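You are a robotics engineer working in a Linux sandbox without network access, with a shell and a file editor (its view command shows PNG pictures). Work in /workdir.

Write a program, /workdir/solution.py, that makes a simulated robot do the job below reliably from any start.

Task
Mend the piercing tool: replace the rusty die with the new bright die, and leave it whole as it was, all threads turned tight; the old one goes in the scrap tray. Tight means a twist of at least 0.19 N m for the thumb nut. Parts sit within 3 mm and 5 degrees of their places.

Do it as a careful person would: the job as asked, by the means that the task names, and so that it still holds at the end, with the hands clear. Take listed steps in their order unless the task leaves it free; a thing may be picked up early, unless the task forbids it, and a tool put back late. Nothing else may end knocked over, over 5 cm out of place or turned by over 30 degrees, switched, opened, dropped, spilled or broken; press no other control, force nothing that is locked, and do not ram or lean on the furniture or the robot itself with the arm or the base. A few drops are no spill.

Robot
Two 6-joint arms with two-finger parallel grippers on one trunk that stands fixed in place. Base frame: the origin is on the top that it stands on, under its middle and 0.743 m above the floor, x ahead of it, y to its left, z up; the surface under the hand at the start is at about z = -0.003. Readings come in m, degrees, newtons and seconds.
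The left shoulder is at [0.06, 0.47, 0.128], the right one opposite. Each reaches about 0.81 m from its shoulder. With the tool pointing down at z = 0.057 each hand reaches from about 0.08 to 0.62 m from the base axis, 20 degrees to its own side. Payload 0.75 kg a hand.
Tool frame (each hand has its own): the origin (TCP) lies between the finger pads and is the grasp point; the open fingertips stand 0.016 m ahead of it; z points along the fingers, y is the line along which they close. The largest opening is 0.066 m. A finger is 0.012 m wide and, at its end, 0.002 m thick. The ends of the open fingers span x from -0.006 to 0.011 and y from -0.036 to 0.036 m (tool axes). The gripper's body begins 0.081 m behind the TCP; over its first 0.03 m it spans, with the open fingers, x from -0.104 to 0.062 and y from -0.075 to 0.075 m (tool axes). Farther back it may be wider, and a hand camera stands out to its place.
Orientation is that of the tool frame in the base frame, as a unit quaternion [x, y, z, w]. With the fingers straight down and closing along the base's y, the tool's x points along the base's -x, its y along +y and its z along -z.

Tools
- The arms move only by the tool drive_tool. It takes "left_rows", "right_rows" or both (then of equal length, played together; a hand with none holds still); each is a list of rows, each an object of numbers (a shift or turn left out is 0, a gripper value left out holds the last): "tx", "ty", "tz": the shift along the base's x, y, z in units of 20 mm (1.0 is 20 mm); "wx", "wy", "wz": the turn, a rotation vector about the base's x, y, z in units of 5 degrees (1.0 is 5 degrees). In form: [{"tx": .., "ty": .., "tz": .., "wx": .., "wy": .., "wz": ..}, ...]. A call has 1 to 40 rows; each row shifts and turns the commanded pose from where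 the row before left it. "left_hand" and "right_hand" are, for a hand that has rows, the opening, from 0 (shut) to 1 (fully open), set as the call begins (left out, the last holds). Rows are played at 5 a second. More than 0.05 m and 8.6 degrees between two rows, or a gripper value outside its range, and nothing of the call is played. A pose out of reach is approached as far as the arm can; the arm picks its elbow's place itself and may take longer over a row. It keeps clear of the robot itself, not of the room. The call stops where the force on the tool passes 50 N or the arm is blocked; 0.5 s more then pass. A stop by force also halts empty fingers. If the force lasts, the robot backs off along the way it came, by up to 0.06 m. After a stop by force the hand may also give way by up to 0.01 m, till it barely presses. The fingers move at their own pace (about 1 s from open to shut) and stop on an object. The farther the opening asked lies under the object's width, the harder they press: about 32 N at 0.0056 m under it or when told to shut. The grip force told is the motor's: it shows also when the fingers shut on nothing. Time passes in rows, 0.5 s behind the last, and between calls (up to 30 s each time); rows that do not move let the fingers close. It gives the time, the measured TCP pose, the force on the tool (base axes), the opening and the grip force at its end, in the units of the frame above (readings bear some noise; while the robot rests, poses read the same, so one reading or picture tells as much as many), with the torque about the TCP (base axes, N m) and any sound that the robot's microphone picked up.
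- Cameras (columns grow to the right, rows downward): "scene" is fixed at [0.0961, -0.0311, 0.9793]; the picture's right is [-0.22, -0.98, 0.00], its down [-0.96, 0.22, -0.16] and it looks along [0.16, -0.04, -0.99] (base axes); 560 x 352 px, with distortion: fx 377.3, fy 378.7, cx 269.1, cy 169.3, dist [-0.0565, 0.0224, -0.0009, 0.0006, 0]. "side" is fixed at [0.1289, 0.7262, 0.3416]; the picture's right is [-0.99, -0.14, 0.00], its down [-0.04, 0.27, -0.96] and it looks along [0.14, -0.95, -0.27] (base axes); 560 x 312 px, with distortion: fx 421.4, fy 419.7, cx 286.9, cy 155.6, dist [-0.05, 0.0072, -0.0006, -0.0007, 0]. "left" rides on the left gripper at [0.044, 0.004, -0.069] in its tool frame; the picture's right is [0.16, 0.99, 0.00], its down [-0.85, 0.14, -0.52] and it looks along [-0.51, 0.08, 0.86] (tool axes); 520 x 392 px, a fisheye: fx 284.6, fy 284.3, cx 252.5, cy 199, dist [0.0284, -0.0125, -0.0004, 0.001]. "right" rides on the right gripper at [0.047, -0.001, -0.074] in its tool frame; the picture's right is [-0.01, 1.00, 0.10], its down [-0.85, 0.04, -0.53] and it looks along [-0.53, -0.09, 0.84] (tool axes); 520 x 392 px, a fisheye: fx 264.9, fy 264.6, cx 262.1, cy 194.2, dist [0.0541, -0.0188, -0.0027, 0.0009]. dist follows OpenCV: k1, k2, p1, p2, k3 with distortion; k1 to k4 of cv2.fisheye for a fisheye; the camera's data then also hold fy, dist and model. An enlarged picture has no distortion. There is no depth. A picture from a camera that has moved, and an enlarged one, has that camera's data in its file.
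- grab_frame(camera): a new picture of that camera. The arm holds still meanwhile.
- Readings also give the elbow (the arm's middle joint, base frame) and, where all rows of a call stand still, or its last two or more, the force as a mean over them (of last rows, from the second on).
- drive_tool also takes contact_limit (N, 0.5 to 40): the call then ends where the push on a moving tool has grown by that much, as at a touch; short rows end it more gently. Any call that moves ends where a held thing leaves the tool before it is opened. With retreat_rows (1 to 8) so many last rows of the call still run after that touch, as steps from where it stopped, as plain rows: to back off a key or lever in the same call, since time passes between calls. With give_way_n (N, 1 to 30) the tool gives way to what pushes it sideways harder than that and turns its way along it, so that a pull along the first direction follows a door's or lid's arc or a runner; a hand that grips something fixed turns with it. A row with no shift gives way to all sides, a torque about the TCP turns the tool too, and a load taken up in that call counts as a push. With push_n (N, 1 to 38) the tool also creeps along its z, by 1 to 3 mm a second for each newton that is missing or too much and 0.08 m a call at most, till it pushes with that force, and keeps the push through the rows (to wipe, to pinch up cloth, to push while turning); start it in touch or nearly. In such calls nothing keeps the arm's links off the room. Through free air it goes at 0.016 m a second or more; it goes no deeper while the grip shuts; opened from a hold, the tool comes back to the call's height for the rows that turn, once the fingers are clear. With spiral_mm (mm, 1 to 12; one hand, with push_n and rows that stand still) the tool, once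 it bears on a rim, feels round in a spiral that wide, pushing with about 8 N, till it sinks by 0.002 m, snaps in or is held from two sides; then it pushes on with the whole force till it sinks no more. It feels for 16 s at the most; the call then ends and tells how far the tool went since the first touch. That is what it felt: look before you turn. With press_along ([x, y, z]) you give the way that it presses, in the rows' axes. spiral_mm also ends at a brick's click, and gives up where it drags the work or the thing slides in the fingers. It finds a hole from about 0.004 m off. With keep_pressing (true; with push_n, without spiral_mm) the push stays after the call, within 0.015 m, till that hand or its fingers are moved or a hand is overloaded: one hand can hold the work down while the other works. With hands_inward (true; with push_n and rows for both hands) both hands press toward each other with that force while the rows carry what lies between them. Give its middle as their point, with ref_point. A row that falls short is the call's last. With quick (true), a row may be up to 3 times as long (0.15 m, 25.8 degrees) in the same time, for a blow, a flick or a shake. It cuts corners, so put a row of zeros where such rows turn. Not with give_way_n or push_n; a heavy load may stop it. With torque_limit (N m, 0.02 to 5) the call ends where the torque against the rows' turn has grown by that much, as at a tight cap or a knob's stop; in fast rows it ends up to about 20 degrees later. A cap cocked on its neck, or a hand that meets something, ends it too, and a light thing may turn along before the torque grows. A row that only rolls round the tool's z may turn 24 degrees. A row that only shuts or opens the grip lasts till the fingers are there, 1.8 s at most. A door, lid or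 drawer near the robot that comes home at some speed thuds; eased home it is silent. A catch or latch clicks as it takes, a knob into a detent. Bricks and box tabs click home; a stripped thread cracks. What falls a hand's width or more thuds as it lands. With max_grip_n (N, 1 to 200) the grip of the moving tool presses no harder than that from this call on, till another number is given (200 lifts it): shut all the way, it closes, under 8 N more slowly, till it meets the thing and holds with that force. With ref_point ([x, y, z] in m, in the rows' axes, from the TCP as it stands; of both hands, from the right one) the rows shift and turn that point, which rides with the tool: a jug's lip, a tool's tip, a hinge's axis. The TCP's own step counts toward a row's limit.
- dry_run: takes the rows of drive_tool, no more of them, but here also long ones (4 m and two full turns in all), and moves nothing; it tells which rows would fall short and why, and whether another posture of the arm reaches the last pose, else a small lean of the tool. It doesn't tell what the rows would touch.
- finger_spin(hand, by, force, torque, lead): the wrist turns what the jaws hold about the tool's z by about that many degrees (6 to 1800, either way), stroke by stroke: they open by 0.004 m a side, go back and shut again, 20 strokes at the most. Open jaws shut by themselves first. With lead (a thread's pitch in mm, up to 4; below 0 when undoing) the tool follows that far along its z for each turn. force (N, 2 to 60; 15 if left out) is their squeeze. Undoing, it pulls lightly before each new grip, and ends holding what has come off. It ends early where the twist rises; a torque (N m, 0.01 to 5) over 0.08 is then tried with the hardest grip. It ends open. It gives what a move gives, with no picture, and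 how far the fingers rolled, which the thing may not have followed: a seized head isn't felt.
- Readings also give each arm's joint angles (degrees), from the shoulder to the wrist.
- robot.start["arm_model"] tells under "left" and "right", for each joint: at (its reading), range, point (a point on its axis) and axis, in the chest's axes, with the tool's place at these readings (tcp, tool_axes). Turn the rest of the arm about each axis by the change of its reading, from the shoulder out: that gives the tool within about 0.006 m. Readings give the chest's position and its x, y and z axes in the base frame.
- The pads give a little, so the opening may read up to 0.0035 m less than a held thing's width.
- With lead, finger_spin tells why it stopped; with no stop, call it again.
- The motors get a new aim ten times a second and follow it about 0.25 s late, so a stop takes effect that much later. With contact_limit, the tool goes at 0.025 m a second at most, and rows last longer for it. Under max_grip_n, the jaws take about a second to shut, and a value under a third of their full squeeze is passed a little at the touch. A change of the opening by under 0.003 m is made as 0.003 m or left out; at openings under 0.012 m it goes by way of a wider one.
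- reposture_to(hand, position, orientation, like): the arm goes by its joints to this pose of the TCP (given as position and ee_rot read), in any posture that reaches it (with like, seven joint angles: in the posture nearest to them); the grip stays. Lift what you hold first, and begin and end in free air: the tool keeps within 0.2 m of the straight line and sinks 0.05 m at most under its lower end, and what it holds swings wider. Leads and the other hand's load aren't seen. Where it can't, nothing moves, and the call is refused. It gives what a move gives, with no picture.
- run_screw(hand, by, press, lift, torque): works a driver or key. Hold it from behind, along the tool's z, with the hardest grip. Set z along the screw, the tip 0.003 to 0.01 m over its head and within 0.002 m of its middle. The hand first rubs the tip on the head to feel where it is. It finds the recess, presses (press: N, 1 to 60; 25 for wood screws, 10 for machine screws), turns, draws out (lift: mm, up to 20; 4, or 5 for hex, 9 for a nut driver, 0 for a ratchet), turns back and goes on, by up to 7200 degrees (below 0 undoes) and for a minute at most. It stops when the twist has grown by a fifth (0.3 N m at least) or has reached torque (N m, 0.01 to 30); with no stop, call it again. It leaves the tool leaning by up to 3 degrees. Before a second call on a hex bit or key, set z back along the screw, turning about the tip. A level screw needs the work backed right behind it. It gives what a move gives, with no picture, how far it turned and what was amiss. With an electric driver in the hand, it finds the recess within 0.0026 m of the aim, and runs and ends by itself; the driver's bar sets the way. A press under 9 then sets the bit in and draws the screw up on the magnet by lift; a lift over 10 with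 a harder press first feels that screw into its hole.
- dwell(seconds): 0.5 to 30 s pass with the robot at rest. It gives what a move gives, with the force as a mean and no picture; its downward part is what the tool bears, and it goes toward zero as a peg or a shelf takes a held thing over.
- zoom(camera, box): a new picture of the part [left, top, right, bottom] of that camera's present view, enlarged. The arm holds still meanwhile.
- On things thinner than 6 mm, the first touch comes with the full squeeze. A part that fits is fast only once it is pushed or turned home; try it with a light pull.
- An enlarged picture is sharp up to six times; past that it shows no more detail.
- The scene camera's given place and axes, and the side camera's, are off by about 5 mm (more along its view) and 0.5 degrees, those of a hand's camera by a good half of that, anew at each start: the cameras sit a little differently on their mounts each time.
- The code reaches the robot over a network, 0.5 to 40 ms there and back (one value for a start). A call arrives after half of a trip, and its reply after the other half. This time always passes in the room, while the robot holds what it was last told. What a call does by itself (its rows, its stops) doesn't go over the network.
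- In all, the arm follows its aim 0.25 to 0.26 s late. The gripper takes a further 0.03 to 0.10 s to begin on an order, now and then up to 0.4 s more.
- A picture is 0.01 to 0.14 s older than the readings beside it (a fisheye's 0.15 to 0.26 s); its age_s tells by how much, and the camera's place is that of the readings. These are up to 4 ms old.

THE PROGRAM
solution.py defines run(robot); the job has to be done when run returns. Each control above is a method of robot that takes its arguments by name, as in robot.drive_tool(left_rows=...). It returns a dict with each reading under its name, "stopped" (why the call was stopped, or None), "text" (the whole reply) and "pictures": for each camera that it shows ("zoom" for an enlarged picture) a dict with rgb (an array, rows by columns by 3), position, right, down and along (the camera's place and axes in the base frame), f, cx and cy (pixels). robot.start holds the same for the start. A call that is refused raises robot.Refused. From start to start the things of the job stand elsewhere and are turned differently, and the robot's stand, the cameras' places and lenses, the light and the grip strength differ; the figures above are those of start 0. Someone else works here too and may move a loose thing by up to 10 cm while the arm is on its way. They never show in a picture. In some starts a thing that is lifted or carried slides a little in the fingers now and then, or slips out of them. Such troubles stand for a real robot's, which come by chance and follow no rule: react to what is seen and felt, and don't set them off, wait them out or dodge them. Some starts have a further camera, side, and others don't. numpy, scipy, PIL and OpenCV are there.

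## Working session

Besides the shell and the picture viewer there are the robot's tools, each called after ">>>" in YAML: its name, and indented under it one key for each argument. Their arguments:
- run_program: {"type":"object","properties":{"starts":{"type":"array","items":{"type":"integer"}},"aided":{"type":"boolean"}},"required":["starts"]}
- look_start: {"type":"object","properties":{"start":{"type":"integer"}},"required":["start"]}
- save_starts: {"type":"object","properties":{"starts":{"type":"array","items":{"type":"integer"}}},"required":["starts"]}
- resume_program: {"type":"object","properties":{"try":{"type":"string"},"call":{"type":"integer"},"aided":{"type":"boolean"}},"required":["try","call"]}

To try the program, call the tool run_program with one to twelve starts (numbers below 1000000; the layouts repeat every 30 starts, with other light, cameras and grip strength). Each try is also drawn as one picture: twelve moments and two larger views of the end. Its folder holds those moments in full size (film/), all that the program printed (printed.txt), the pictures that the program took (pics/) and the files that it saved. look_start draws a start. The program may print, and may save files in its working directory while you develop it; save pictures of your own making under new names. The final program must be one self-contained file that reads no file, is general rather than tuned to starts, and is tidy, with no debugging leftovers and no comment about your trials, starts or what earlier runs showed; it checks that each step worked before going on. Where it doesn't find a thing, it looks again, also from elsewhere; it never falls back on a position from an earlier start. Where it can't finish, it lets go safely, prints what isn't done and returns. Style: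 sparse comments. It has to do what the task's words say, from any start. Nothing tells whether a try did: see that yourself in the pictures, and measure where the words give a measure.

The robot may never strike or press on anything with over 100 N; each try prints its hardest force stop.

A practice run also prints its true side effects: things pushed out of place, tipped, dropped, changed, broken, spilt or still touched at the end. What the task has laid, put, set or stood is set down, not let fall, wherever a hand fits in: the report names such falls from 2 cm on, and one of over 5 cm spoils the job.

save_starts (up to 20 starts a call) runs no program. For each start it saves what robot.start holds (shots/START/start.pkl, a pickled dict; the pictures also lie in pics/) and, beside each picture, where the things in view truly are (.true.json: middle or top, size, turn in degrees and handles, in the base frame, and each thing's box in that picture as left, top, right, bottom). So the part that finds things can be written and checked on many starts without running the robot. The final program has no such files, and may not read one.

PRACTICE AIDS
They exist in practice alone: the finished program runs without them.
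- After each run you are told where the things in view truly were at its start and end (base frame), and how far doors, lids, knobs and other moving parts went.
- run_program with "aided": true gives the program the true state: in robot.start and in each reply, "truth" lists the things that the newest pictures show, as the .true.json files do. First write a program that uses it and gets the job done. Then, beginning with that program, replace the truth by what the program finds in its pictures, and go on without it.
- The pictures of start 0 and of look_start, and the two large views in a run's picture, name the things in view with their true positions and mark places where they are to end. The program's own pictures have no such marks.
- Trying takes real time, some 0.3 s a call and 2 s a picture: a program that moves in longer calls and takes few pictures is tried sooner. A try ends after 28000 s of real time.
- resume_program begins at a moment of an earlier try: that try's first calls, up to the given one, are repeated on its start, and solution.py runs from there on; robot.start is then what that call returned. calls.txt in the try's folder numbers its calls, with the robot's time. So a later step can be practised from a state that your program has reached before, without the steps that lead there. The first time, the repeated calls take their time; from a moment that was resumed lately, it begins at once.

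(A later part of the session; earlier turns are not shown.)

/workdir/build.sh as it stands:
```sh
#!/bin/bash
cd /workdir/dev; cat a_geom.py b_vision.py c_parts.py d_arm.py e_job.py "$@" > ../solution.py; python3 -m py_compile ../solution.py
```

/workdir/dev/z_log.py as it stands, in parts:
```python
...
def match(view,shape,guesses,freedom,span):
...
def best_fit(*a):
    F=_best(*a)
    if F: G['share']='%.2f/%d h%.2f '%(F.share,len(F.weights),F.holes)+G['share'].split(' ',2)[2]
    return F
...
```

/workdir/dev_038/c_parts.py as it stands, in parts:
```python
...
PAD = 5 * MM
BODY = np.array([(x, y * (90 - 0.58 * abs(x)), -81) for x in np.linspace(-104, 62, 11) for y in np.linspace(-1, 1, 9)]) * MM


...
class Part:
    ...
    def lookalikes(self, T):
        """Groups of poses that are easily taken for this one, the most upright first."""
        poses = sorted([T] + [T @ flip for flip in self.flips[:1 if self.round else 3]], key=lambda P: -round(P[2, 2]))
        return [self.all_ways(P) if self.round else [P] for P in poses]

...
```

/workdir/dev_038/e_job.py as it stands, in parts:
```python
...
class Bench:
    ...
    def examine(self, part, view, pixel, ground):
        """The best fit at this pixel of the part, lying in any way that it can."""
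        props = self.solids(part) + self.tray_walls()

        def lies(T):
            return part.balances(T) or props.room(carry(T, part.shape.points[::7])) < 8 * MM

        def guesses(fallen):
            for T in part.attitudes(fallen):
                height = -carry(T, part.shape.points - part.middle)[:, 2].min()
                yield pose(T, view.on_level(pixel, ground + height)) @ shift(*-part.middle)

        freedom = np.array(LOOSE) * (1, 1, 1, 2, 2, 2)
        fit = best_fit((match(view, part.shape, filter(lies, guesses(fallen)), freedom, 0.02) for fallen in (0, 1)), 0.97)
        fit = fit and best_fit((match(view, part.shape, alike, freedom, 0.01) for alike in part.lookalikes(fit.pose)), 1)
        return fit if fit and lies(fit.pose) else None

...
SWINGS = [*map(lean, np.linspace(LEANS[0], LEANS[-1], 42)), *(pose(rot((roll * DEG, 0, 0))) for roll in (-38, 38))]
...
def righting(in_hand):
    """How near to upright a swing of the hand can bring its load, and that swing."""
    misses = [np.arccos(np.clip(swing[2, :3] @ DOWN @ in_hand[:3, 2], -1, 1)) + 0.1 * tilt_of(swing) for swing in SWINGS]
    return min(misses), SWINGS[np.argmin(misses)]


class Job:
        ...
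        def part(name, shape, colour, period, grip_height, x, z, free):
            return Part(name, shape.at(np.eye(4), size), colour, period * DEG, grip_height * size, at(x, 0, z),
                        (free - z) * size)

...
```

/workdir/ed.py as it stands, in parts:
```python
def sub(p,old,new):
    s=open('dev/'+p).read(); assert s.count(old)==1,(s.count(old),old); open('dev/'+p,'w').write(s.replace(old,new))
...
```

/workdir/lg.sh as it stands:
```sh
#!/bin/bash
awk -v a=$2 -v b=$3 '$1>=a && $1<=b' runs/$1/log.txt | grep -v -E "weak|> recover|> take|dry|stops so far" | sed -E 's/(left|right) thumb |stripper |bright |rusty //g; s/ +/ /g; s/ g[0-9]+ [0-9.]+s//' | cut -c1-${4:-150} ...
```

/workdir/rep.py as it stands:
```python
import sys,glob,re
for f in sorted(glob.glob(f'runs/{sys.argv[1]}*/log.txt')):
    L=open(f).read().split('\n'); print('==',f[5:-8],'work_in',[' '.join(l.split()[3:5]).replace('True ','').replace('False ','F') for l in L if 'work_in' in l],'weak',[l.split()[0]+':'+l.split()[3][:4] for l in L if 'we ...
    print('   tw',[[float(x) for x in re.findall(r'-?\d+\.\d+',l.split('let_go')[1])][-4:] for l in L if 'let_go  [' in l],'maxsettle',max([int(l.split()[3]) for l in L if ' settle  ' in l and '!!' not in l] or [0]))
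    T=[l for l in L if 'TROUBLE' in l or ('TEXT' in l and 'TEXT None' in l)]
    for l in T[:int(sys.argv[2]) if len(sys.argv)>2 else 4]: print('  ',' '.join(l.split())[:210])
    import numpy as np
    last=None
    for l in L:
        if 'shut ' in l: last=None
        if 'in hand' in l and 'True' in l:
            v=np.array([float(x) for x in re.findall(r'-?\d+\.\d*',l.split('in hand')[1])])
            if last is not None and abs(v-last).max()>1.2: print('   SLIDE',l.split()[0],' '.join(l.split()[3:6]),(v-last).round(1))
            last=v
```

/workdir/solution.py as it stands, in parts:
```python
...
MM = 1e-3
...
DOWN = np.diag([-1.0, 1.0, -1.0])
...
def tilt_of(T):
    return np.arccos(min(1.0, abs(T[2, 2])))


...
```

View /workdir/m1.png

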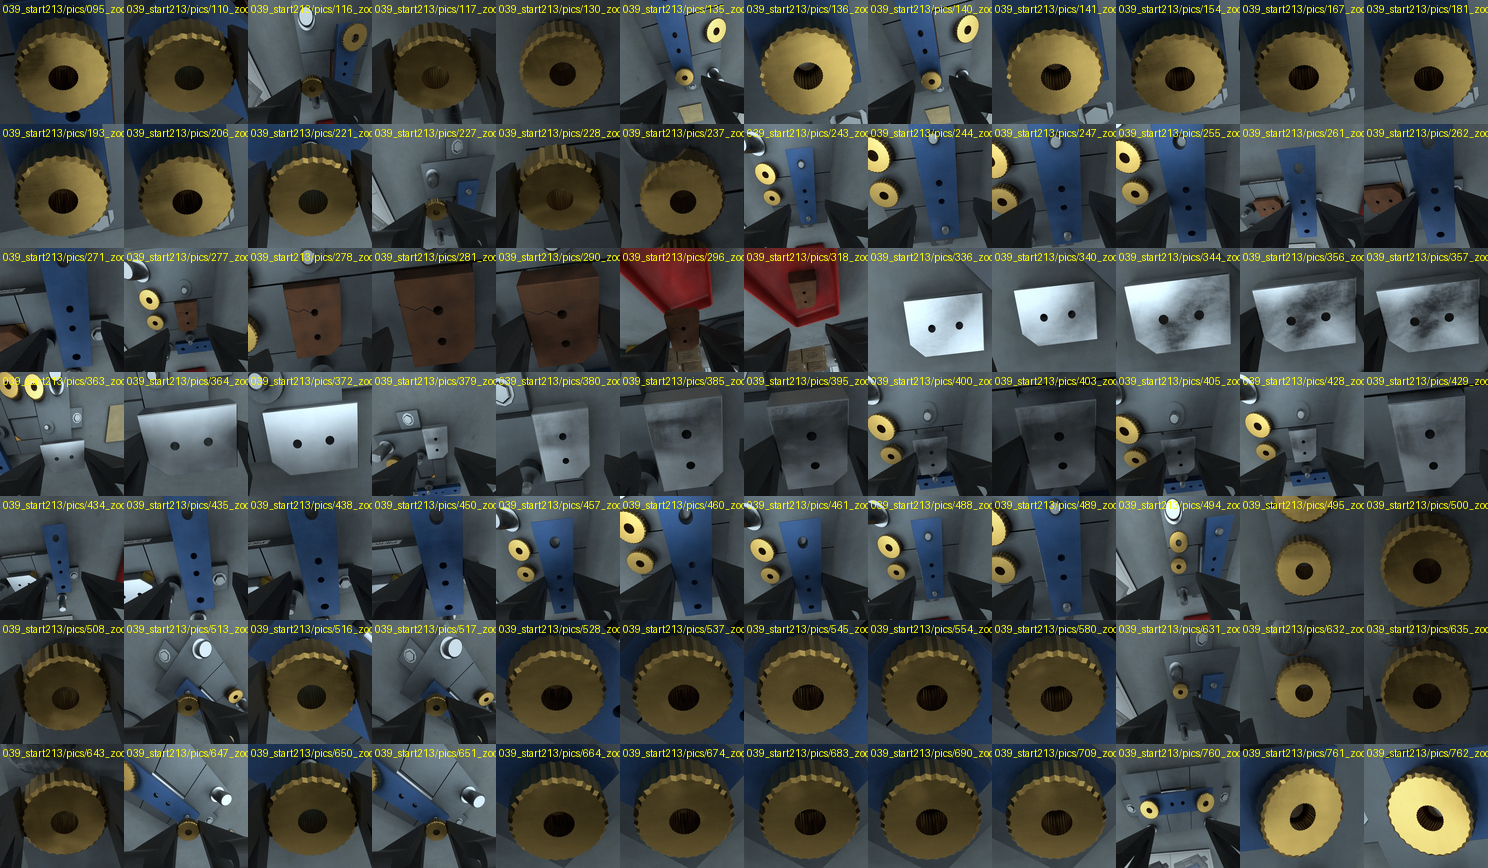

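View /workdir/m2.png

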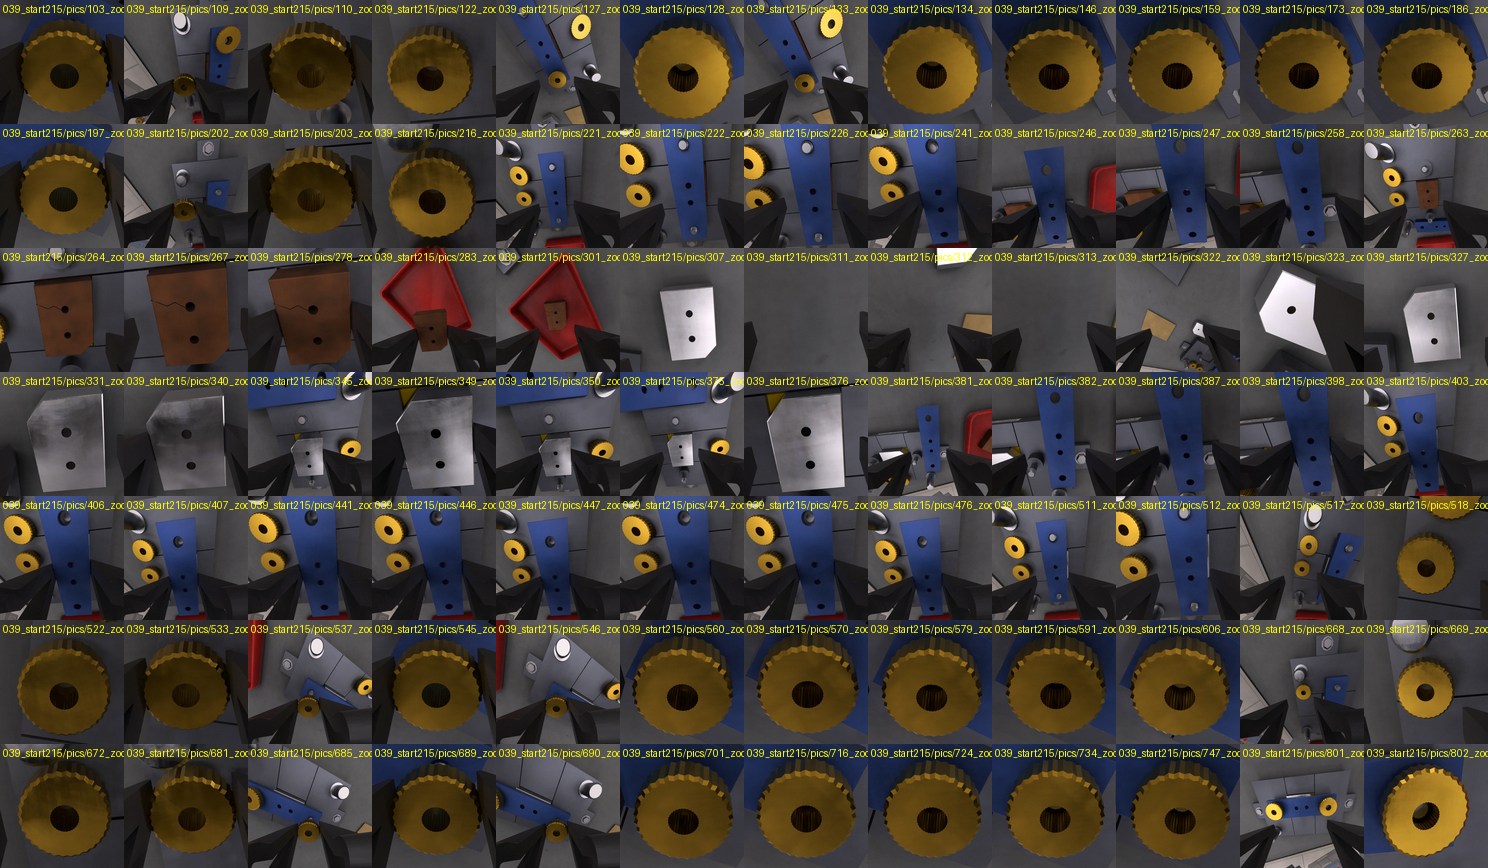

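```bash
cd /workdir && cp solution.py solution_039.py.bak && python3 - <<'E'
from ed import sub
sub('c_parts.py',
"BODY = np.array([(x, y * (90 - 0.58 * abs(x)), -81) for x in np.linspace(-104, 62, 11) for y in np.linspace(-1, 1, 9)]) * MM",
"BODY = np.array([(x, y * (90 - 0.58 * abs(x)), -81)\n                 for x, y in product(np.linspace(-104, 62, 11), np.linspace(-1, 1, 9))]) * MM")
sub('e_job.py',
"""        fit = best_fit((match(view, part.shape, filter(lies, guesses(fallen)), freedom, 0.02) for fallen in (0, 1)), 0.97)
        fit = fit and best_fit((match(view, part.shape, alike, freedom, 0.01) for alike in part.lookalikes(fit.pose)), 1)
""",
"""        fits = (match(view, part.shape, filter(lies, guesses(fallen)), freedom, 0.02) for fallen in (False, True))
        fit = best_fit(fits, 0.97)
        if fit:
            fit = best_fit((match(view, part.shape, alike, freedom, 0.01) for alike in part.lookalikes(fit.pose)), 1)
""")
sub('e_job.py',
"""    misses = [np.arccos(np.clip(swing[2, :3] @ DOWN @ in_hand[:3, 2], -1, 1)) + 0.1 * tilt_of(swing) for swing in SWINGS]
""",
"""    top = DOWN @ in_hand[:3, 2]
    misses = [np.arccos(np.clip(swing[2, :3] @ top, -1, 1)) + 0.1 * tilt_of(swing) for swing in SWINGS]
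""")
E
./build.sh; awk 'length>120{print FNR": "length}' solution.py; diff solution.py solution_039.py.bak; ./build.sh z_log.py
```

```text
495,496c495
< BODY = np.array([(x, y * (90 - 0.58 * abs(x)), -81)
<                  for x, y in product(np.linspace(-104, 62, 11), np.linspace(-1, 1, 9))]) * MM
---
> BODY = np.array([(x, y * (90 - 0.58 * abs(x)), -81) for x in np.linspace(-104, 62, 11) for y in np.linspace(-1, 1, 9)]) * MM
990,993c989,990
<         fits = (match(view, part.shape, filter(lies, guesses(fallen)), freedom, 0.02) for fallen in (False, True))
<         fit = best_fit(fits, 0.97)
<         if fit:
<             fit = best_fit((match(view, part.shape, alike, freedom, 0.01) for alike in part.lookalikes(fit.pose)), 1)
---
>         fit = best_fit((match(view, part.shape, filter(lies, guesses(fallen)), freedom, 0.02) for fallen in (0, 1)), 0.97)
>         fit = fit and best_fit((match(view, part.shape, alike, freedom, 0.01) for alike in part.lookalikes(fit.pose)), 1)
1093,1094c1090
<     top = DOWN @ in_hand[:3, 2]
<     misses = [np.arccos(np.clip(swing[2, :3] @ top, -1, 1)) + 0.1 * tilt_of(swing) for swing in SWINGS]
---
>     misses = [np.arccos(np.clip(swing[2, :3] @ DOWN @ in_hand[:3, 2], -1, 1)) + 0.1 * tilt_of(swing) for swing in SWINGS]
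```

>>> run_program:
  starts: [222,223,224,225,226,227,228,229,230,231,232,233]

```text
start 222: the program ran to its end; ended at 793 s after 759 calls; force stops 0; side effects: none; picture: runs/040_start222/film.png
truly, at the start (base frame, m): bright die middle [0.013, -0.187, 0.007], turned -64.0 degrees; stripper plate middle [0.217, -0.074, 0.041], turned -88.0 degrees; thumb nut middle [0.215, -0.032, 0.057], turned -173.0 degrees; thumb nut middle [0.218, -0.116, 0.055], turned -88.0 degrees; rusty die middle [0.217, -0.074, 0.025], turned -88.0 degrees; scrap tray top [0.215, 0.169, 0.001], turned -67.0 degrees; scrap tray middle [0.215, 0.169, 0.011], turned -67.0 degrees; tool leaflet middle [0.57, -0.145, 0.134], turned -87.0 degrees
truly, at the end (base frame, m): bright die middle [0.217, -0.074, 0.025], turned -88.0 degrees; stripper plate middle [0.217, -0.074, 0.041], turned -88.0 degrees; thumb nut middle [0.215, -0.032, 0.055], turned 158.0 degrees; thumb nut middle [0.218, -0.116, 0.055], turned 160.0 degrees; rusty die middle [0.218, 0.148, 0.01], turned -105.0 degrees; scrap tray top [0.215, 0.169, 0.001], turned -67.0 degrees; scrap tray middle [0.215, 0.169, 0.011], turned -67.0 degrees; die bench bin middle [0.535, 0.525, 0.026], turned -26.0 degrees
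Done: the bright die is fitted, both nuts are tight and the rusty die is in the scrap tray.

start 223: the program ran to its end; ended at 799 s after 742 calls; force stops 0; side effects: none; picture: runs/040_start223/film.png
truly, at the start (base frame, m): bright die middle [0.162, -0.338, 0.004], turned 172.0 degrees; stripper plate middle [0.168, -0.184, 0.035], turned -96.0 degrees; thumb nut middle [0.172, -0.143, 0.051], turned 112.0 degrees; thumb nut middle [0.163, -0.226, 0.05], turned 154.0 degrees; rusty die middle [0.168, -0.184, 0.02], turned -96.0 degrees; scrap tray top [0.143, 0.017, -0.005], turned -88.0 degrees; die bench bin middle [0.625, 0.372, 0.024], turned -95.0 degrees; tool leaflet middle [0.457, -0.121, 0.133], turned -78.0 degrees
truly, at the end (base frame, m): bright die middle [0.168, -0.184, 0.02], turned -96.0 degrees; stripper plate middle [0.167, -0.184, 0.035], turned -96.0 degrees; thumb nut middle [0.172, -0.143, 0.049], turned 153.0 degrees; thumb nut middle [0.163, -0.226, 0.049], turned 104.0 degrees; rusty die middle [0.138, -0.009, 0.005], turned -99.0 degrees; scrap tray top [0.143, 0.017, -0.005], turned -88.0 degrees; tool leaflet middle [0.457, -0.121, 0.133], turned -78.0 degrees
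Done: the bright die is fitted, both nuts are tight and the rusty die is in the scrap tray.

start 224: the program ran to its end; ended at 697 s after 679 calls; force stops 0; side effects: none; picture: runs/040_start224/film.png
truly, at the start (base frame, m): bright die middle [0.289, -0.366, 0.005], turned -132.0 degrees; stripper plate middle [0.303, -0.169, 0.035], turned -84.0 degrees; thumb nut middle [0.299, -0.127, 0.05], turned 12.0 degrees; thumb nut middle [0.308, -0.21, 0.05], turned 32.0 degrees; rusty die middle [0.303, -0.169, 0.02], turned -84.0 degrees; scrap tray top [0.181, 0.078, -0.005], turned -107.0 degrees; die bench bin middle [0.569, 0.458, 0.024], turned -90.0 degrees
truly, at the end (base frame, m): bright die middle [0.304, -0.169, 0.02], turned -84.0 degrees; stripper plate middle [0.304, -0.168, 0.035], turned -84.0 degrees; thumb nut middle [0.299, -0.127, 0.049], turned -30.0 degrees; thumb nut middle [0.308, -0.21, 0.049], turned 74.0 degrees; rusty die middle [0.174, 0.061, 0.005], turned -102.0 degrees; scrap tray top [0.181, 0.078, -0.005], turned -107.0 degrees; die bench bin middle [0.569, 0.458, 0.024], turned -90.0 degrees
Done: the bright die is fitted, both nuts are tight and the rusty die is in the scrap tray.

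start 225: the program ran to its end; ended at 766 s after 728 calls; force stops 0; side effects: none; picture: runs/040_start225/film.png
truly, at the start (base frame, m): bright die middle [0.426, -0.286, 0.002], turned -58.0 degrees; stripper plate middle [0.32, -0.156, 0.036], turned -85.0 degrees; thumb nut middle [0.316, -0.115, 0.052], turned 33.0 degrees; thumb nut middle [0.323, -0.198, 0.052], turned 46.0 degrees; rusty die middle [0.32, -0.156, 0.021], turned -85.0 degrees; scrap tray top [0.197, 0.103, -0.004], turned -73.0 degrees; scrap tray middle [0.197, 0.103, 0.007], turned -73.0 degrees; tool leaflet middle [0.549, -0.074, 0.121], turned -78.0 degrees
truly, at the end (base frame, m): bright die middle [0.32, -0.156, 0.021], turned -85.0 degrees; stripper plate middle [0.32, -0.156, 0.036], turned -85.0 degrees; thumb nut middle [0.316, -0.115, 0.05], turned 81.0 degrees; thumb nut middle [0.323, -0.198, 0.05], turned 4.0 degrees; rusty die middle [0.2, 0.083, 0.006], turned -103.0 degrees; scrap tray top [0.197, 0.103, -0.004], turned -73.0 degrees; die bench bin middle [0.589, 0.476, 0.021], turned -61.0 degrees; scrap tray middle [0.197, 0.103, 0.007], turned -73.0 degrees
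Done: the bright die is fitted, both nuts are tight and the rusty die is in the scrap tray.

start 226: the program ran to its end; ended at 743 s after 733 calls; force stops 0; side effects: none; picture: runs/040_start226/film.png
truly, at the start (base frame, m): bright die middle [0.136, -0.305, 0.0], turned -55.0 degrees; stripper plate middle [0.226, -0.173, 0.034], turned -93.0 degrees; thumb nut middle [0.229, -0.132, 0.048], turned 104.0 degrees; thumb nut middle [0.224, -0.214, 0.049], turned -70.0 degrees; rusty die middle [0.226, -0.173, 0.018], turned -93.0 degrees; scrap tray top [0.219, 0.051, -0.005], turned -104.0 degrees; die bench bin middle [0.605, 0.401, 0.019], turned -48.0 degrees; tool leaflet middle [0.445, -0.107, 0.133], turned -85.0 degrees
truly, at the end (base frame, m): bright die middle [0.227, -0.173, 0.018], turned -93.0 degrees; stripper plate middle [0.227, -0.174, 0.033], turned -93.0 degrees; thumb nut middle [0.229, -0.132, 0.047], turned 7.0 degrees; thumb nut middle [0.224, -0.214, 0.047], turned 162.0 degrees; rusty die middle [0.216, 0.033, 0.005], turned -106.0 degrees; scrap tray top [0.219, 0.051, -0.005], turned -104.0 degrees
Done: the bright die is fitted, both nuts are tight and the rusty die is in the scrap tray.

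start 227: the program ran to its end; ended at 893 s after 819 calls; force stops 0; side effects: none; picture: runs/040_start227/film.png
truly, at the start (base frame, m): bright die middle [0.389, -0.23, 0.003], turned -43.0 degrees; stripper plate middle [0.211, -0.143, 0.037], turned -89.0 degrees; thumb nut middle [0.211, -0.102, 0.051], turned 29.0 degrees; thumb nut middle [0.212, -0.185, 0.051], turned -89.0 degrees; rusty die middle [0.211, -0.143, 0.021], turned -89.0 degrees; scrap tray top [0.151, 0.112, -0.002], turned -107.0 degrees; die bench bin middle [0.543, 0.439, 0.022], turned -120.0 degrees; tool leaflet middle [0.568, -0.13, 0.117], turned -92.0 degrees
truly, at the end (base frame, m): bright die middle [0.212, -0.143, 0.021], turned -89.0 degrees; stripper plate middle [0.212, -0.143, 0.037], turned -90.0 degrees; thumb nut middle [0.211, -0.102, 0.051], turned -61.0 degrees; thumb nut middle [0.212, -0.185, 0.051], turned 53.0 degrees; rusty die middle [0.149, 0.088, 0.007], turned -100.0 degrees; scrap tray top [0.151, 0.112, -0.002], turned -107.0 degrees; die bench bin middle [0.543, 0.439, 0.022], turned -120.0 degrees; scrap tray middle [0.151, 0.112, 0.009], turned -107.0 degrees
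Done: the bright die is fitted, both nuts are tight and the rusty die is in the scrap tray.

start 228: the program ran to its end; ended at 681 s after 673 calls; force stops 0; side effects: none; picture: runs/040_start228/film.png
truly, at the start (base frame, m): bright die middle [0.44, -0.303, 0.004], turned -160.0 degrees; stripper plate middle [0.303, -0.151, 0.037], turned -85.0 degrees; thumb nut middle [0.299, -0.111, 0.052], turned -42.0 degrees; thumb nut middle [0.306, -0.191, 0.052], turned -18.0 degrees; rusty die middle [0.303, -0.151, 0.022], turned -85.0 degrees; scrap tray top [0.208, 0.095, -0.001], turned -98.0 degrees; die bench bin middle [0.611, 0.444, 0.023], turned -120.0 degrees; tool leaflet middle [0.603, -0.132, 0.136], turned -86.0 degrees
truly, at the end (base frame, m): bright die middle [0.303, -0.151, 0.022], turned -85.0 degrees; stripper plate middle [0.303, -0.151, 0.037], turned -85.0 degrees; thumb nut middle [0.299, -0.111, 0.051], turned -42.0 degrees; thumb nut middle [0.306, -0.191, 0.051], turned -23.0 degrees; rusty die middle [0.207, 0.084, 0.009], turned -106.0 degrees; scrap tray top [0.208, 0.095, -0.001], turned -98.0 degrees; die bench bin middle [0.611, 0.444, 0.023], turned -120.0 degrees
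Done: the bright die is fitted, both nuts are tight and the rusty die is in the scrap tray.

start 229: the program ran to its end; ended at 737 s after 671 calls; force stops 0; side effects: none; picture: runs/040_start229/film.png
truly, at the start (base frame, m): bright die middle [0.017, -0.173, 0.004], turned 115.0 degrees; stripper plate middle [0.177, -0.063, 0.038], turned -86.0 degrees; thumb nut middle [0.174, -0.021, 0.053], turned -111.0 degrees; thumb nut middle [0.18, -0.104, 0.052], turned -86.0 degrees; rusty die middle [0.177, -0.063, 0.023], turned -86.0 degrees; scrap tray top [0.16, 0.174, -0.001], turned -87.0 degrees; tool leaflet middle [0.464, -0.12, 0.138], turned -74.0 degrees; scrap tray middle [0.16, 0.174, 0.011], turned -87.0 degrees
truly, at the end (base frame, m): bright die middle [0.177, -0.062, 0.023], turned -86.0 degrees; stripper plate middle [0.177, -0.062, 0.038], turned -86.0 degrees; thumb nut middle [0.174, -0.021, 0.052], turned -6.0 degrees; thumb nut middle [0.18, -0.104, 0.052], turned -25.0 degrees; rusty die middle [0.159, 0.165, 0.009], turned -99.0 degrees; scrap tray top [0.16, 0.174, -0.001], turned -87.0 degrees; die bench bin middle [0.465, 0.525, 0.023], turned -124.0 degrees; scrap tray middle [0.16, 0.174, 0.011], turned -87.0 degrees; tool leaflet middle [0.464, -0.12, 0.138], turned -74.0 degrees
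Done: the bright die is fitted, both nuts are tight and the rusty die is in the scrap tray.

start 230: the program ran to its end; ended at 692 s after 673 calls; force stops 0; side effects: none; picture: runs/040_start230/film.png
truly, at the start (base frame, m): bright die middle [0.305, -0.139, 0.003], turned 174.0 degrees; stripper plate middle [0.159, -0.122, 0.036], turned -94.0 degrees; thumb nut middle [0.162, -0.081, 0.05], turned 23.0 degrees; thumb nut middle [0.156, -0.163, 0.05], turned -94.0 degrees; rusty die middle [0.159, -0.122, 0.021], turned -94.0 degrees; scrap tray top [0.202, 0.147, -0.002], turned -103.0 degrees; scrap tray middle [0.202, 0.147, 0.009], turned -103.0 degrees; tool leaflet middle [0.469, -0.241, 0.119], turned -87.0 degrees
truly, at the end (base frame, m): bright die middle [0.159, -0.122, 0.021], turned -94.0 degrees; stripper plate middle [0.159, -0.121, 0.036], turned -94.0 degrees; thumb nut middle [0.162, -0.081, 0.05], turned 53.0 degrees; thumb nut middle [0.156, -0.163, 0.05], turned -67.0 degrees; rusty die middle [0.202, 0.141, 0.007], turned -104.0 degrees; scrap tray top [0.202, 0.147, -0.002], turned -103.0 degrees; tool leaflet middle [0.469, -0.241, 0.119], turned -87.0 degrees; scrap tray middle [0.202, 0.147, 0.009], turned -103.0 degrees; die bench bin middle [0.585, 0.471, 0.023], turned -100.0 degrees
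Done: the bright die is fitted, both nuts are tight and the rusty die is in the scrap tray.

start 231: the program ran to its end; ended at 621 s after 624 calls; force stops 0; side effects: none; picture: runs/040_start231/film.png
truly, at the start (base frame, m): bright die middle [0.036, -0.178, 0.004], turned 27.0 degrees; stripper plate middle [0.203, -0.21, 0.038], turned -97.0 degrees; thumb nut middle [0.208, -0.17, 0.052], turned 176.0 degrees; thumb nut middle [0.198, -0.251, 0.051], turned -97.0 degrees; rusty die middle [0.203, -0.21, 0.022], turned -97.0 degrees; scrap tray top [0.268, 0.058, -0.001], turned -111.0 degrees; tool leaflet middle [0.556, -0.243, 0.123], turned -97.0 degrees; die bench bin middle [0.599, 0.324, 0.026], turned -52.0 degrees
truly, at the end (base frame, m): bright die middle [0.203, -0.21, 0.022], turned -97.0 degrees; stripper plate middle [0.203, -0.21, 0.038], turned -97.0 degrees; thumb nut middle [0.208, -0.17, 0.051], turned -96.0 degrees; thumb nut middle [0.198, -0.251, 0.051], turned -58.0 degrees; rusty die middle [0.262, 0.042, 0.008], turned -111.0 degrees; scrap tray top [0.268, 0.058, -0.001], turned -111.0 degrees; tool leaflet middle [0.556, -0.243, 0.123], turned -97.0 degrees
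Done: the bright die is fitted, both nuts are tight and the rusty die is in the scrap tray.

start 232: the program ran to its end; ended at 878 s after 827 calls; force stops 0; side effects: none; picture: runs/040_start232/film.png
truly, at the start (base frame, m): bright die middle [0.454, -0.1, 0.005], turned -65.0 degrees; stripper plate middle [0.299, -0.165, 0.04], turned -89.0 degrees; thumb nut middle [0.298, -0.123, 0.055], turned -159.0 degrees; thumb nut middle [0.299, -0.208, 0.055], turned 22.0 degrees; rusty die middle [0.299, -0.165, 0.024], turned -89.0 degrees; scrap tray top [0.241, 0.021, -0.001], turned -110.0 degrees; die bench bin middle [0.667, 0.377, 0.026], turned -102.0 degrees; tool leaflet middle [0.643, -0.247, 0.12], turned -85.0 degrees
truly, at the end (base frame, m): bright die middle [0.299, -0.165, 0.024], turned -89.0 degrees; stripper plate middle [0.299, -0.165, 0.04], turned -89.0 degrees; thumb nut middle [0.298, -0.123, 0.054], turned -56.0 degrees; thumb nut middle [0.299, -0.208, 0.054], turned -156.0 degrees; rusty die middle [0.231, -0.002, 0.009], turned -110.0 degrees; scrap tray top [0.241, 0.021, -0.001], turned -110.0 degrees
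Done: the bright die is fitted, both nuts are tight and the rusty die is in the scrap tray.

start 233: the program ran to its end; ended at 737 s after 741 calls; force stops 0; side effects: none; picture: runs/040_start233/film.png
truly, at the start (base frame, m): bright die middle [0.184, -0.355, 0.007], turned 8.0 degrees; stripper plate middle [0.318, -0.205, 0.041], turned -92.0 degrees; thumb nut middle [0.319, -0.164, 0.055], turned 162.0 degrees; thumb nut middle [0.316, -0.246, 0.056], turned 99.0 degrees; rusty die middle [0.318, -0.205, 0.025], turned -92.0 degrees; scrap tray top [0.233, 0.045, 0.002], turned -103.0 degrees; die bench bin middle [0.678, 0.329, 0.029], turned -72.0 degrees; tool leaflet middle [0.649, -0.151, 0.132], turned -87.0 degrees
truly, at the end (base frame, m): bright die middle [0.318, -0.205, 0.025], turned -92.0 degrees; stripper plate middle [0.318, -0.205, 0.041], turned -92.0 degrees; thumb nut middle [0.319, -0.164, 0.054], turned -140.0 degrees; thumb nut middle [0.316, -0.246, 0.054], turned 168.0 degrees; rusty die middle [0.229, 0.026, 0.011], turned -108.0 degrees; scrap tray top [0.233, 0.045, 0.002], turned -103.0 degrees
Done: the bright die is fitted, both nuts are tight and the rusty die is in the scrap tray.
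```

```bash
cd /workdir && ./build.sh && python3 rep.py 040 6
```

```text
== 040_start222 work_in ['5', '21'] weak ['7:0.83', '7:0.79', '7:0.76', '294:0.68'] F []
   tw [[0.35, 0.44, 0.42, 0.49], [0.35, 0.39, 0.45, 0.51]] maxsettle 10
== 040_start223 work_in ['5', '12'] weak ['7:0.78', '7:0.78'] F [29.0, 32.1, 27.4, 30.3, 29.4]
   tw [[0.29, 0.39, 0.38, 0.48], [0.36, 0.41, 0.4, 0.5]] maxsettle 11
   318 362 !! TROUBLE in insert bright die : the bright die needs another grip | hand [-62.6 -28.3 72.6] yaw -89.8 tilt 179.7 w 0.058
== 040_start224 work_in ['8', '17'] weak ['7:0.23', '7:0.62', '7:0.59', '7:0.50', '7:0.54', '7:0.54', '8:0.74', '8:0.75', '8:0.76', '8:0.71', '98:0.80', '98:0.80'] F []
   tw [[0.29, 0.34, 0.38, 0.46], [0.24, 0.18, 0.12, 0.46]] maxsettle 10
== 040_start225 work_in ['5', '20'] weak ['7:0.72', '7:0.67', '7:0.67', '7:0.63', '112:0.80', '112:0.80', '271:0.63', '275:0.78', '275:0.78', '560:0.73', '560:0.74', '561:0.04'] F []
   tw [[0.38, 0.52], [0.27, 0.33, 0.39, 0.46]] maxsettle 12
   563 572 !! TROUBLE in take right thumb nut : the right thumb nut is not where it was | hand [30.7 49. 94.6] yaw 180.0 tilt 178.3 w 0.0328
== 040_start226 work_in ['5', '15'] weak ['7:0.82', '7:0.74', '7:0.70', '7:0.71', '250:0.75'] F []
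   tw [[0.35, 0.37, 0.41, 0.43], [0.18, 0.15, 0.37, 0.48]] maxsettle 14
== 040_start227 work_in ['6', '21'] weak ['7:0.74', '7:0.67', '7:0.75', '7:0.68', '7:0.64', '7:0.67', '102:0.41', '102:0.81', '102:0.41', '140:0.87', '140:0.50', '379:0.75'] F []
   tw [[0.35, 0.33, 0.42, 0.51], [0.2, 0.29, 0.29, 0.48]] maxsettle 10
   93 117 !! TROUBLE in put_aside left thumb nut : a move ended early (stopped in row 18 (right hand): the held thing left the tool; the commanded pose is now the measured one) | hand [-1.5 50.4 97.7] yaw -171.8 t
   370 449 !! TROUBLE in insert bright die : a move ended early (stopped in row 5 (right hand): the held thing left the tool; the commanded pose is now the measured one) | hand [ 83.7 172.9 75. ] yaw -134.4 tilt 1
   SLIDE 457 stripper plate True [ 0.4 -0.1  3.7 -2.5  0.5]
== 040_start228 work_in ['6', '13'] weak ['7:0.71', '7:0.66', '7:0.71', '7:0.66', '249:0.03', '249:0.02', '251:0.11', '251:0.29', '251:0.27', '251:0.25', '251:0.29', '251:0.30'] F []
   tw [[0.24, 0.34, 0.4, 0.54], [0.23, 0.31, 0.31, 0.41]] maxsettle 9
   252 268 !! TROUBLE in take bright die : the bright die is not where it was | hand [160.2 113.5 48. ] yaw 105.7 tilt 168.2 w 0.0462
   SLIDE 185 stripper plate True [ 0.1  0.1  2.2 -1.  -0.1]
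   SLIDE 294 bright die True [ 0.4 -0.   1.9 -2.   0. ]
== 040_start229 work_in ['6', '19'] weak ['7:0.82', '7:0.75', '7:0.73'] F []
   tw [[0.35, 0.36, 0.4, 0.45], [0.29, 0.34, 0.36, 0.5]] maxsettle 9
== 040_start230 work_in ['6', '19'] weak ['7:0.77', '7:0.79', '286:0.74', '286:0.75', '290:0.80', '290:0.80', '295:0.78', '295:0.78', '313:0.79'] F []
   tw [[0.14, 0.37, 0.44, 0.51], [0.24, 0.33, 0.43, 0.47]] maxsettle 12
== 040_start231 work_in ['5', '12'] weak ['7:0.88', '7:0.72', '7:0.73', '252:0.79'] F []
   tw [[0.4, 0.42, 0.44, 0.46], [0.16, 0.34, 0.42, 0.49]] maxsettle 8
== 040_start232 work_in ['8', '14'] weak ['7:0.75', '7:0.67', '7:0.75', '7:0.64', '7:0.63', '7:0.61', '304:0.76', '304:0.77', '313:0.78', '313:0.78', '624:0.63', '624:0.63'] F []
   tw [[0.02, 0.25, 0.39, 0.45], [0.23, -0.02, 0.39, 0.48]] maxsettle 19
   614 639 !! TROUBLE in settle : the hand meets something | hand [40.5 -0.3 76.1] yaw -65.8 tilt 179.8 w 0.0261
   624 647 !! TROUBLE in put_aside right thumb nut : the right thumb nut cannot be made out in the fingers | hand [30.2 52.9 98.2] yaw 179.9 tilt 175.2 w 0.0261
   643 675 !! TROUBLE in start_thread right thumb nut : the right thumb nut cannot be made out in the fingers | hand [ 89.4 -110.9 87.9] yaw 104.0 tilt 175.5 w 0.036
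   SLIDE 618 right thumb nut [-1.2  0.   3.5  5.2  0.2]
== 040_start233 work_in ['6', '15'] weak ['7:0.89', '7:0.73', '7:0.76', '7:0.80'] F []
   tw [[0.32, 0.39, 0.42, 0.5], [0.36, 0.4, 0.44, 0.47]] maxsettle 13
   444 443 !! TROUBLE in start_thread left thumb nut : the left thumb nut needs another grip | hand [-32.8 49.8 65.5] yaw 179.5 tilt 170.2 w 0.0355
   SLIDE 424 left thumb nut [ 7.  -0.5  0.  -9.3  2.4]
```

```bash
cd /workdir && ./lg.sh 040_start232 592 700 | cut -c1-210 | head -90; grep -n -B6 -A3 FORCE runs/040_start223/log.txt | cut -c1-190 | head -50
```

```text
 614 639 !! TROUBLE in settle : the hand meets something | hand [40.5 -0.3 76.1] yaw -65.8 tilt 179.8 w 0.0261
 616 641 > start_thread nut
 618 642 sight nut True 0.88/389 h1.00 [29.8 10.9 76.2] yaw -13.0 tilt 1.8 in hand [-1.71 -0.16 25.35] [5.03 0.08]
 618 642 > put_aside nut
 619 642 sight nut True 0.90/389 h1.00 [29.9 10.9 76.3] yaw -13.0 tilt 1.8 in hand [-1.7 -0.15 25.3 ] [5.06 0.08]
 620 642 choose nut [32.5 47.9 46.2] yaw 179.9 tilt 174.9 open 36
 623 647 locate 0.84/276 h1.00 [-0.27 -7.26 -1.62 -1.71 -1.09 -0.4 ]
 624 647 sight nut False 0.63/388 h0.45 [30.5 53.5 74.3] yaw -127.0 tilt 1.2 in hand [-1.7 -0.15 25.3 ] [5.06 0.08]
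 624 647 !! TROUBLE in put_aside nut : the nut cannot be made out in the fingers | hand [30.2 52.9 98.2] yaw 179.9 tilt 175.2 w 0.0261
 626 650 > start_thread nut
 628 650 sight nut False 0.63/388 h0.43 [30.9 52.9 74.4] yaw -127.3 tilt 1.0 in hand [-1.7 -0.15 25.3 ] [5.06 0.08]
 628 650 > turn_up nut
 629 650 choose nut [ 89.7 -114.5 23.9] yaw 104.0 tilt 174.6 open 36
 632 665 settle 1 [-1.23 -1.62 -1.31 -0.21 0.1 0. ]
 640 671 lower 8 [ 0.77 0.38 -0.21 0.31 -0.41 -0.13] [-0.6 -2.6 15.1]
 642 674 let_go 
 643 675 !! TROUBLE in start_thread nut : the nut cannot be made out in the fingers | hand [ 89.4 -110.9 87.9] yaw 104.0 tilt 175.5 w 0.036
 652 681 find nut True 0.93/396 h1.00 [ 91.3 -116.5 0.4] yaw 157.7 tilt 0.6
 653 681 choose nut [ 91.2 -116.2 20. ] yaw 150.0 tilt 179.4 open 40
 656 694 sight nut True 0.90/451 h1.00 [ 90.4 -115.5 0.1] yaw 157.1 tilt 0.5
 657 697 settle 1 [-0.68 -0.09 -0.13 -0.19 0.14 0.24]
 659 698 sight nut True 0.89/447 h1.00 [ 90.3 -114.5 -0.4] yaw 157.0 tilt 0.5
 660 699 settle 1 [-0.04 -0.3 -0.68 -0.05 0.1 0.15]
 662 701 shut 2 0.0267 32.9
 664 703 lift 11.4 of 10.0 [-0.7 0.8 -4.3]
 664 703 > start_thread nut
 666 703 sight nut True 0.88/398 h1.00 [ 90.7 -114.3 10.7] yaw 156.5 tilt 0.3 in hand [-0.48 -0.18 19.39] [0.02 0.12]
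 670 712 locate 0.97/228 h1.00 [ 0.19 -7.89 -2.19 -1.86 -1.27 -0.35]
 673 715 settle 3 [ 0.62 -0.7 -0.73 -0.05 0.08 -0.02]
 675 716 sight nut True 0.90/401 h1.00 [40.7 0.2 63.1] yaw -59.1 tilt 0.1 in hand [-0.43 -0.16 19.39] [-0.17 0.1 ]
 676 716 locate 0.99/211 h1.00 [ 0.15 -8.04 -1.93 -1.8 -1.22 -0.14]
 683 722 settle 7 [-0.27 -0.18 -0.08 -0.07 -0.01 -0.07]
 687 725 lower 4 [ 1.03 1.42 0.92 0.52 -0.58 -0.05] [-1. -1.5 10. ]
 688 728 roll 320 [42. -0.8 68.3] yaw -24.6 tilt 179.4 T 0.07 F [-5.1 -6.5 8.9] w 0.0261 33.1
 690 731 comes_away False [42.2 -0.9 68.8] yaw -25.0 tilt 179.7
 690 731 > tighten nut
 694 737 sight nut True 0.87/443 h1.00 [39.9 0.1 53.4] yaw -20.5 tilt 0.1
 695 739 settle 1 [ 0.08 -0.15 0.27 0.03 0.02 0.09]
 697 741 shut 2 0.0267 33.1
 698 744 roll 320 [39.3 0.6 73.8] yaw -24.3 tilt 179.5 T 0.03 F [ 2.7 1.1 -8.2] w 0.0267 33.4

59- 111   135   settle  1 [ 0.03 -0.86 -1.31 -0.08  0.1  -0.42]
60- 113   136   locate  0.96/215 h1.00 g1 0.1s [-4.95 -6.02  2.17 -1.42  1.28 -0.46]
61- 114   136   sight right thumb nut True 0.88/444 h1.00 g5 0.2s [39.8  0.  47.9] yaw 2.4 tilt 0.2
62- 116   138   settle  2 [-0.11  0.14 -0.48 -0.06 -0.11 -0.1 ]
63- 118   140   shut  2 0.026 33.0
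64- 119   144   roll -320 [40.1  0.9 67.9] yaw -35.9 tilt 179.4 T -0.01 F [-0.7 -5.1  6.2] w 0.026 32.8
65: 120   144   !! FORCE [4.9, 10.3, -29.0]
66- 121   146   comes_away  False [40.1  0.9 67.9] yaw -35.4 tilt 179.6
67- 125   152   sight right thumb nut True 0.89/447 h1.00 g5 0.2s [39.8  0.1 49. ] yaw 8.0 tilt 0.2
68- 126   153   settle  1 [0.09 0.34 0.76 0.02 0.13 0.06]
69- 128   154   shut  2 0.026 33.1
70- 129   158   roll -320 [39.6  1.1 71.6] yaw -36.5 tilt 179.4 T -0.06 F [1.6 3.  3.9] w 0.026 33.6
71: 130   158   !! FORCE [3.6, 8.6, -32.1]
72- 131   160   comes_away  False [39.7  1.  71.8] yaw -35.8 tilt 179.4
73- 135   166   sight right thumb nut True 0.89/444 h1.00 g5 0.2s [40.   0.1 49.9] yaw 12.4 tilt 0.2
74- 138   169   settle  3 [-0.21 -0.06 -0.05 -0.06  0.05 -0.09]
75- 140   170   shut  2 0.0255 33.3
76- 141   174   roll -320 [40.4  0.1 70.2] yaw -35.6 tilt 179.4 T -0.1 F [-4.1 -5.7  7.1] w 0.0255 33.4
77: 142   174   !! FORCE [3.3, 7.4, -27.4]
78- 143   176   comes_away  False [40.4  0.1 70.2] yaw -35.2 tilt 179.4
79- 147   182   sight right thumb nut True 0.89/447 h1.00 g5 0.2s [39.8  0.2 51. ] yaw 17.6 tilt 0.2
80- 149   184   settle  2 [-0.11  0.54 -0.45  0.19  0.13  0.23]
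81- 151   186   shut  2 0.026 33.1
82- 152   189   roll -319 [40.   0.6 71.1] yaw -36.5 tilt 179.9 T -0.01 F [-0.6 -1.5  9.1] w 0.026 32.7
83: 153   189   !! FORCE [3.0, 7.4, -30.3]
84- 154   192   comes_away  False [40.   0.5 71.2] yaw -36.0 tilt 180.0
85- 158   198   sight right thumb nut True 0.90/448 h1.00 g5 0.2s [40.1  0.3 51.8] yaw 21.5 tilt 0.1
86- 160   200   settle  2 [ 0.19 -0.66 -0.63  0.1  -0.27  0.08]
87- 162   202   shut  2 0.026 32.7
88- 163   206   roll -320 [40.8  0.1 71.9] yaw -35.9 tilt 179.9 T -0.08 F [ 0.  -2.4  7.4] w 0.026 33.2
89: 164   206   !! FORCE [3.6, 7.4, -29.4]
90- 165   208   comes_away  False [40.9  0.1 72. ] yaw -35.8 tilt 179.9
91- 169   214   sight right thumb nut True 0.90/445 h1.00 g5 0.2s [40.2  0.4 52.9] yaw 24.0 tilt 0.3
92- 170   215   settle  1 [-0.41  0.54  0.49  0.19  0.29 -0.09]
```

```bash
cd /workdir && ./build.sh && rm -f solution_039.py.bak && grep -c "Spy\|pickle\|log(" solution.py; grep -n "log(" solution.py; tail -5 solution.py; md5sum solution.py
```

```text
1
959:            return norm(np.log(np.sort(patch.sides) / part.size[1::-1])) - patch.fill + distance(patch)
            self.withdraw()


def run(robot):
    Job(robot).run()
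b4a45980d3adde33568d113daea97211  solution.py
```

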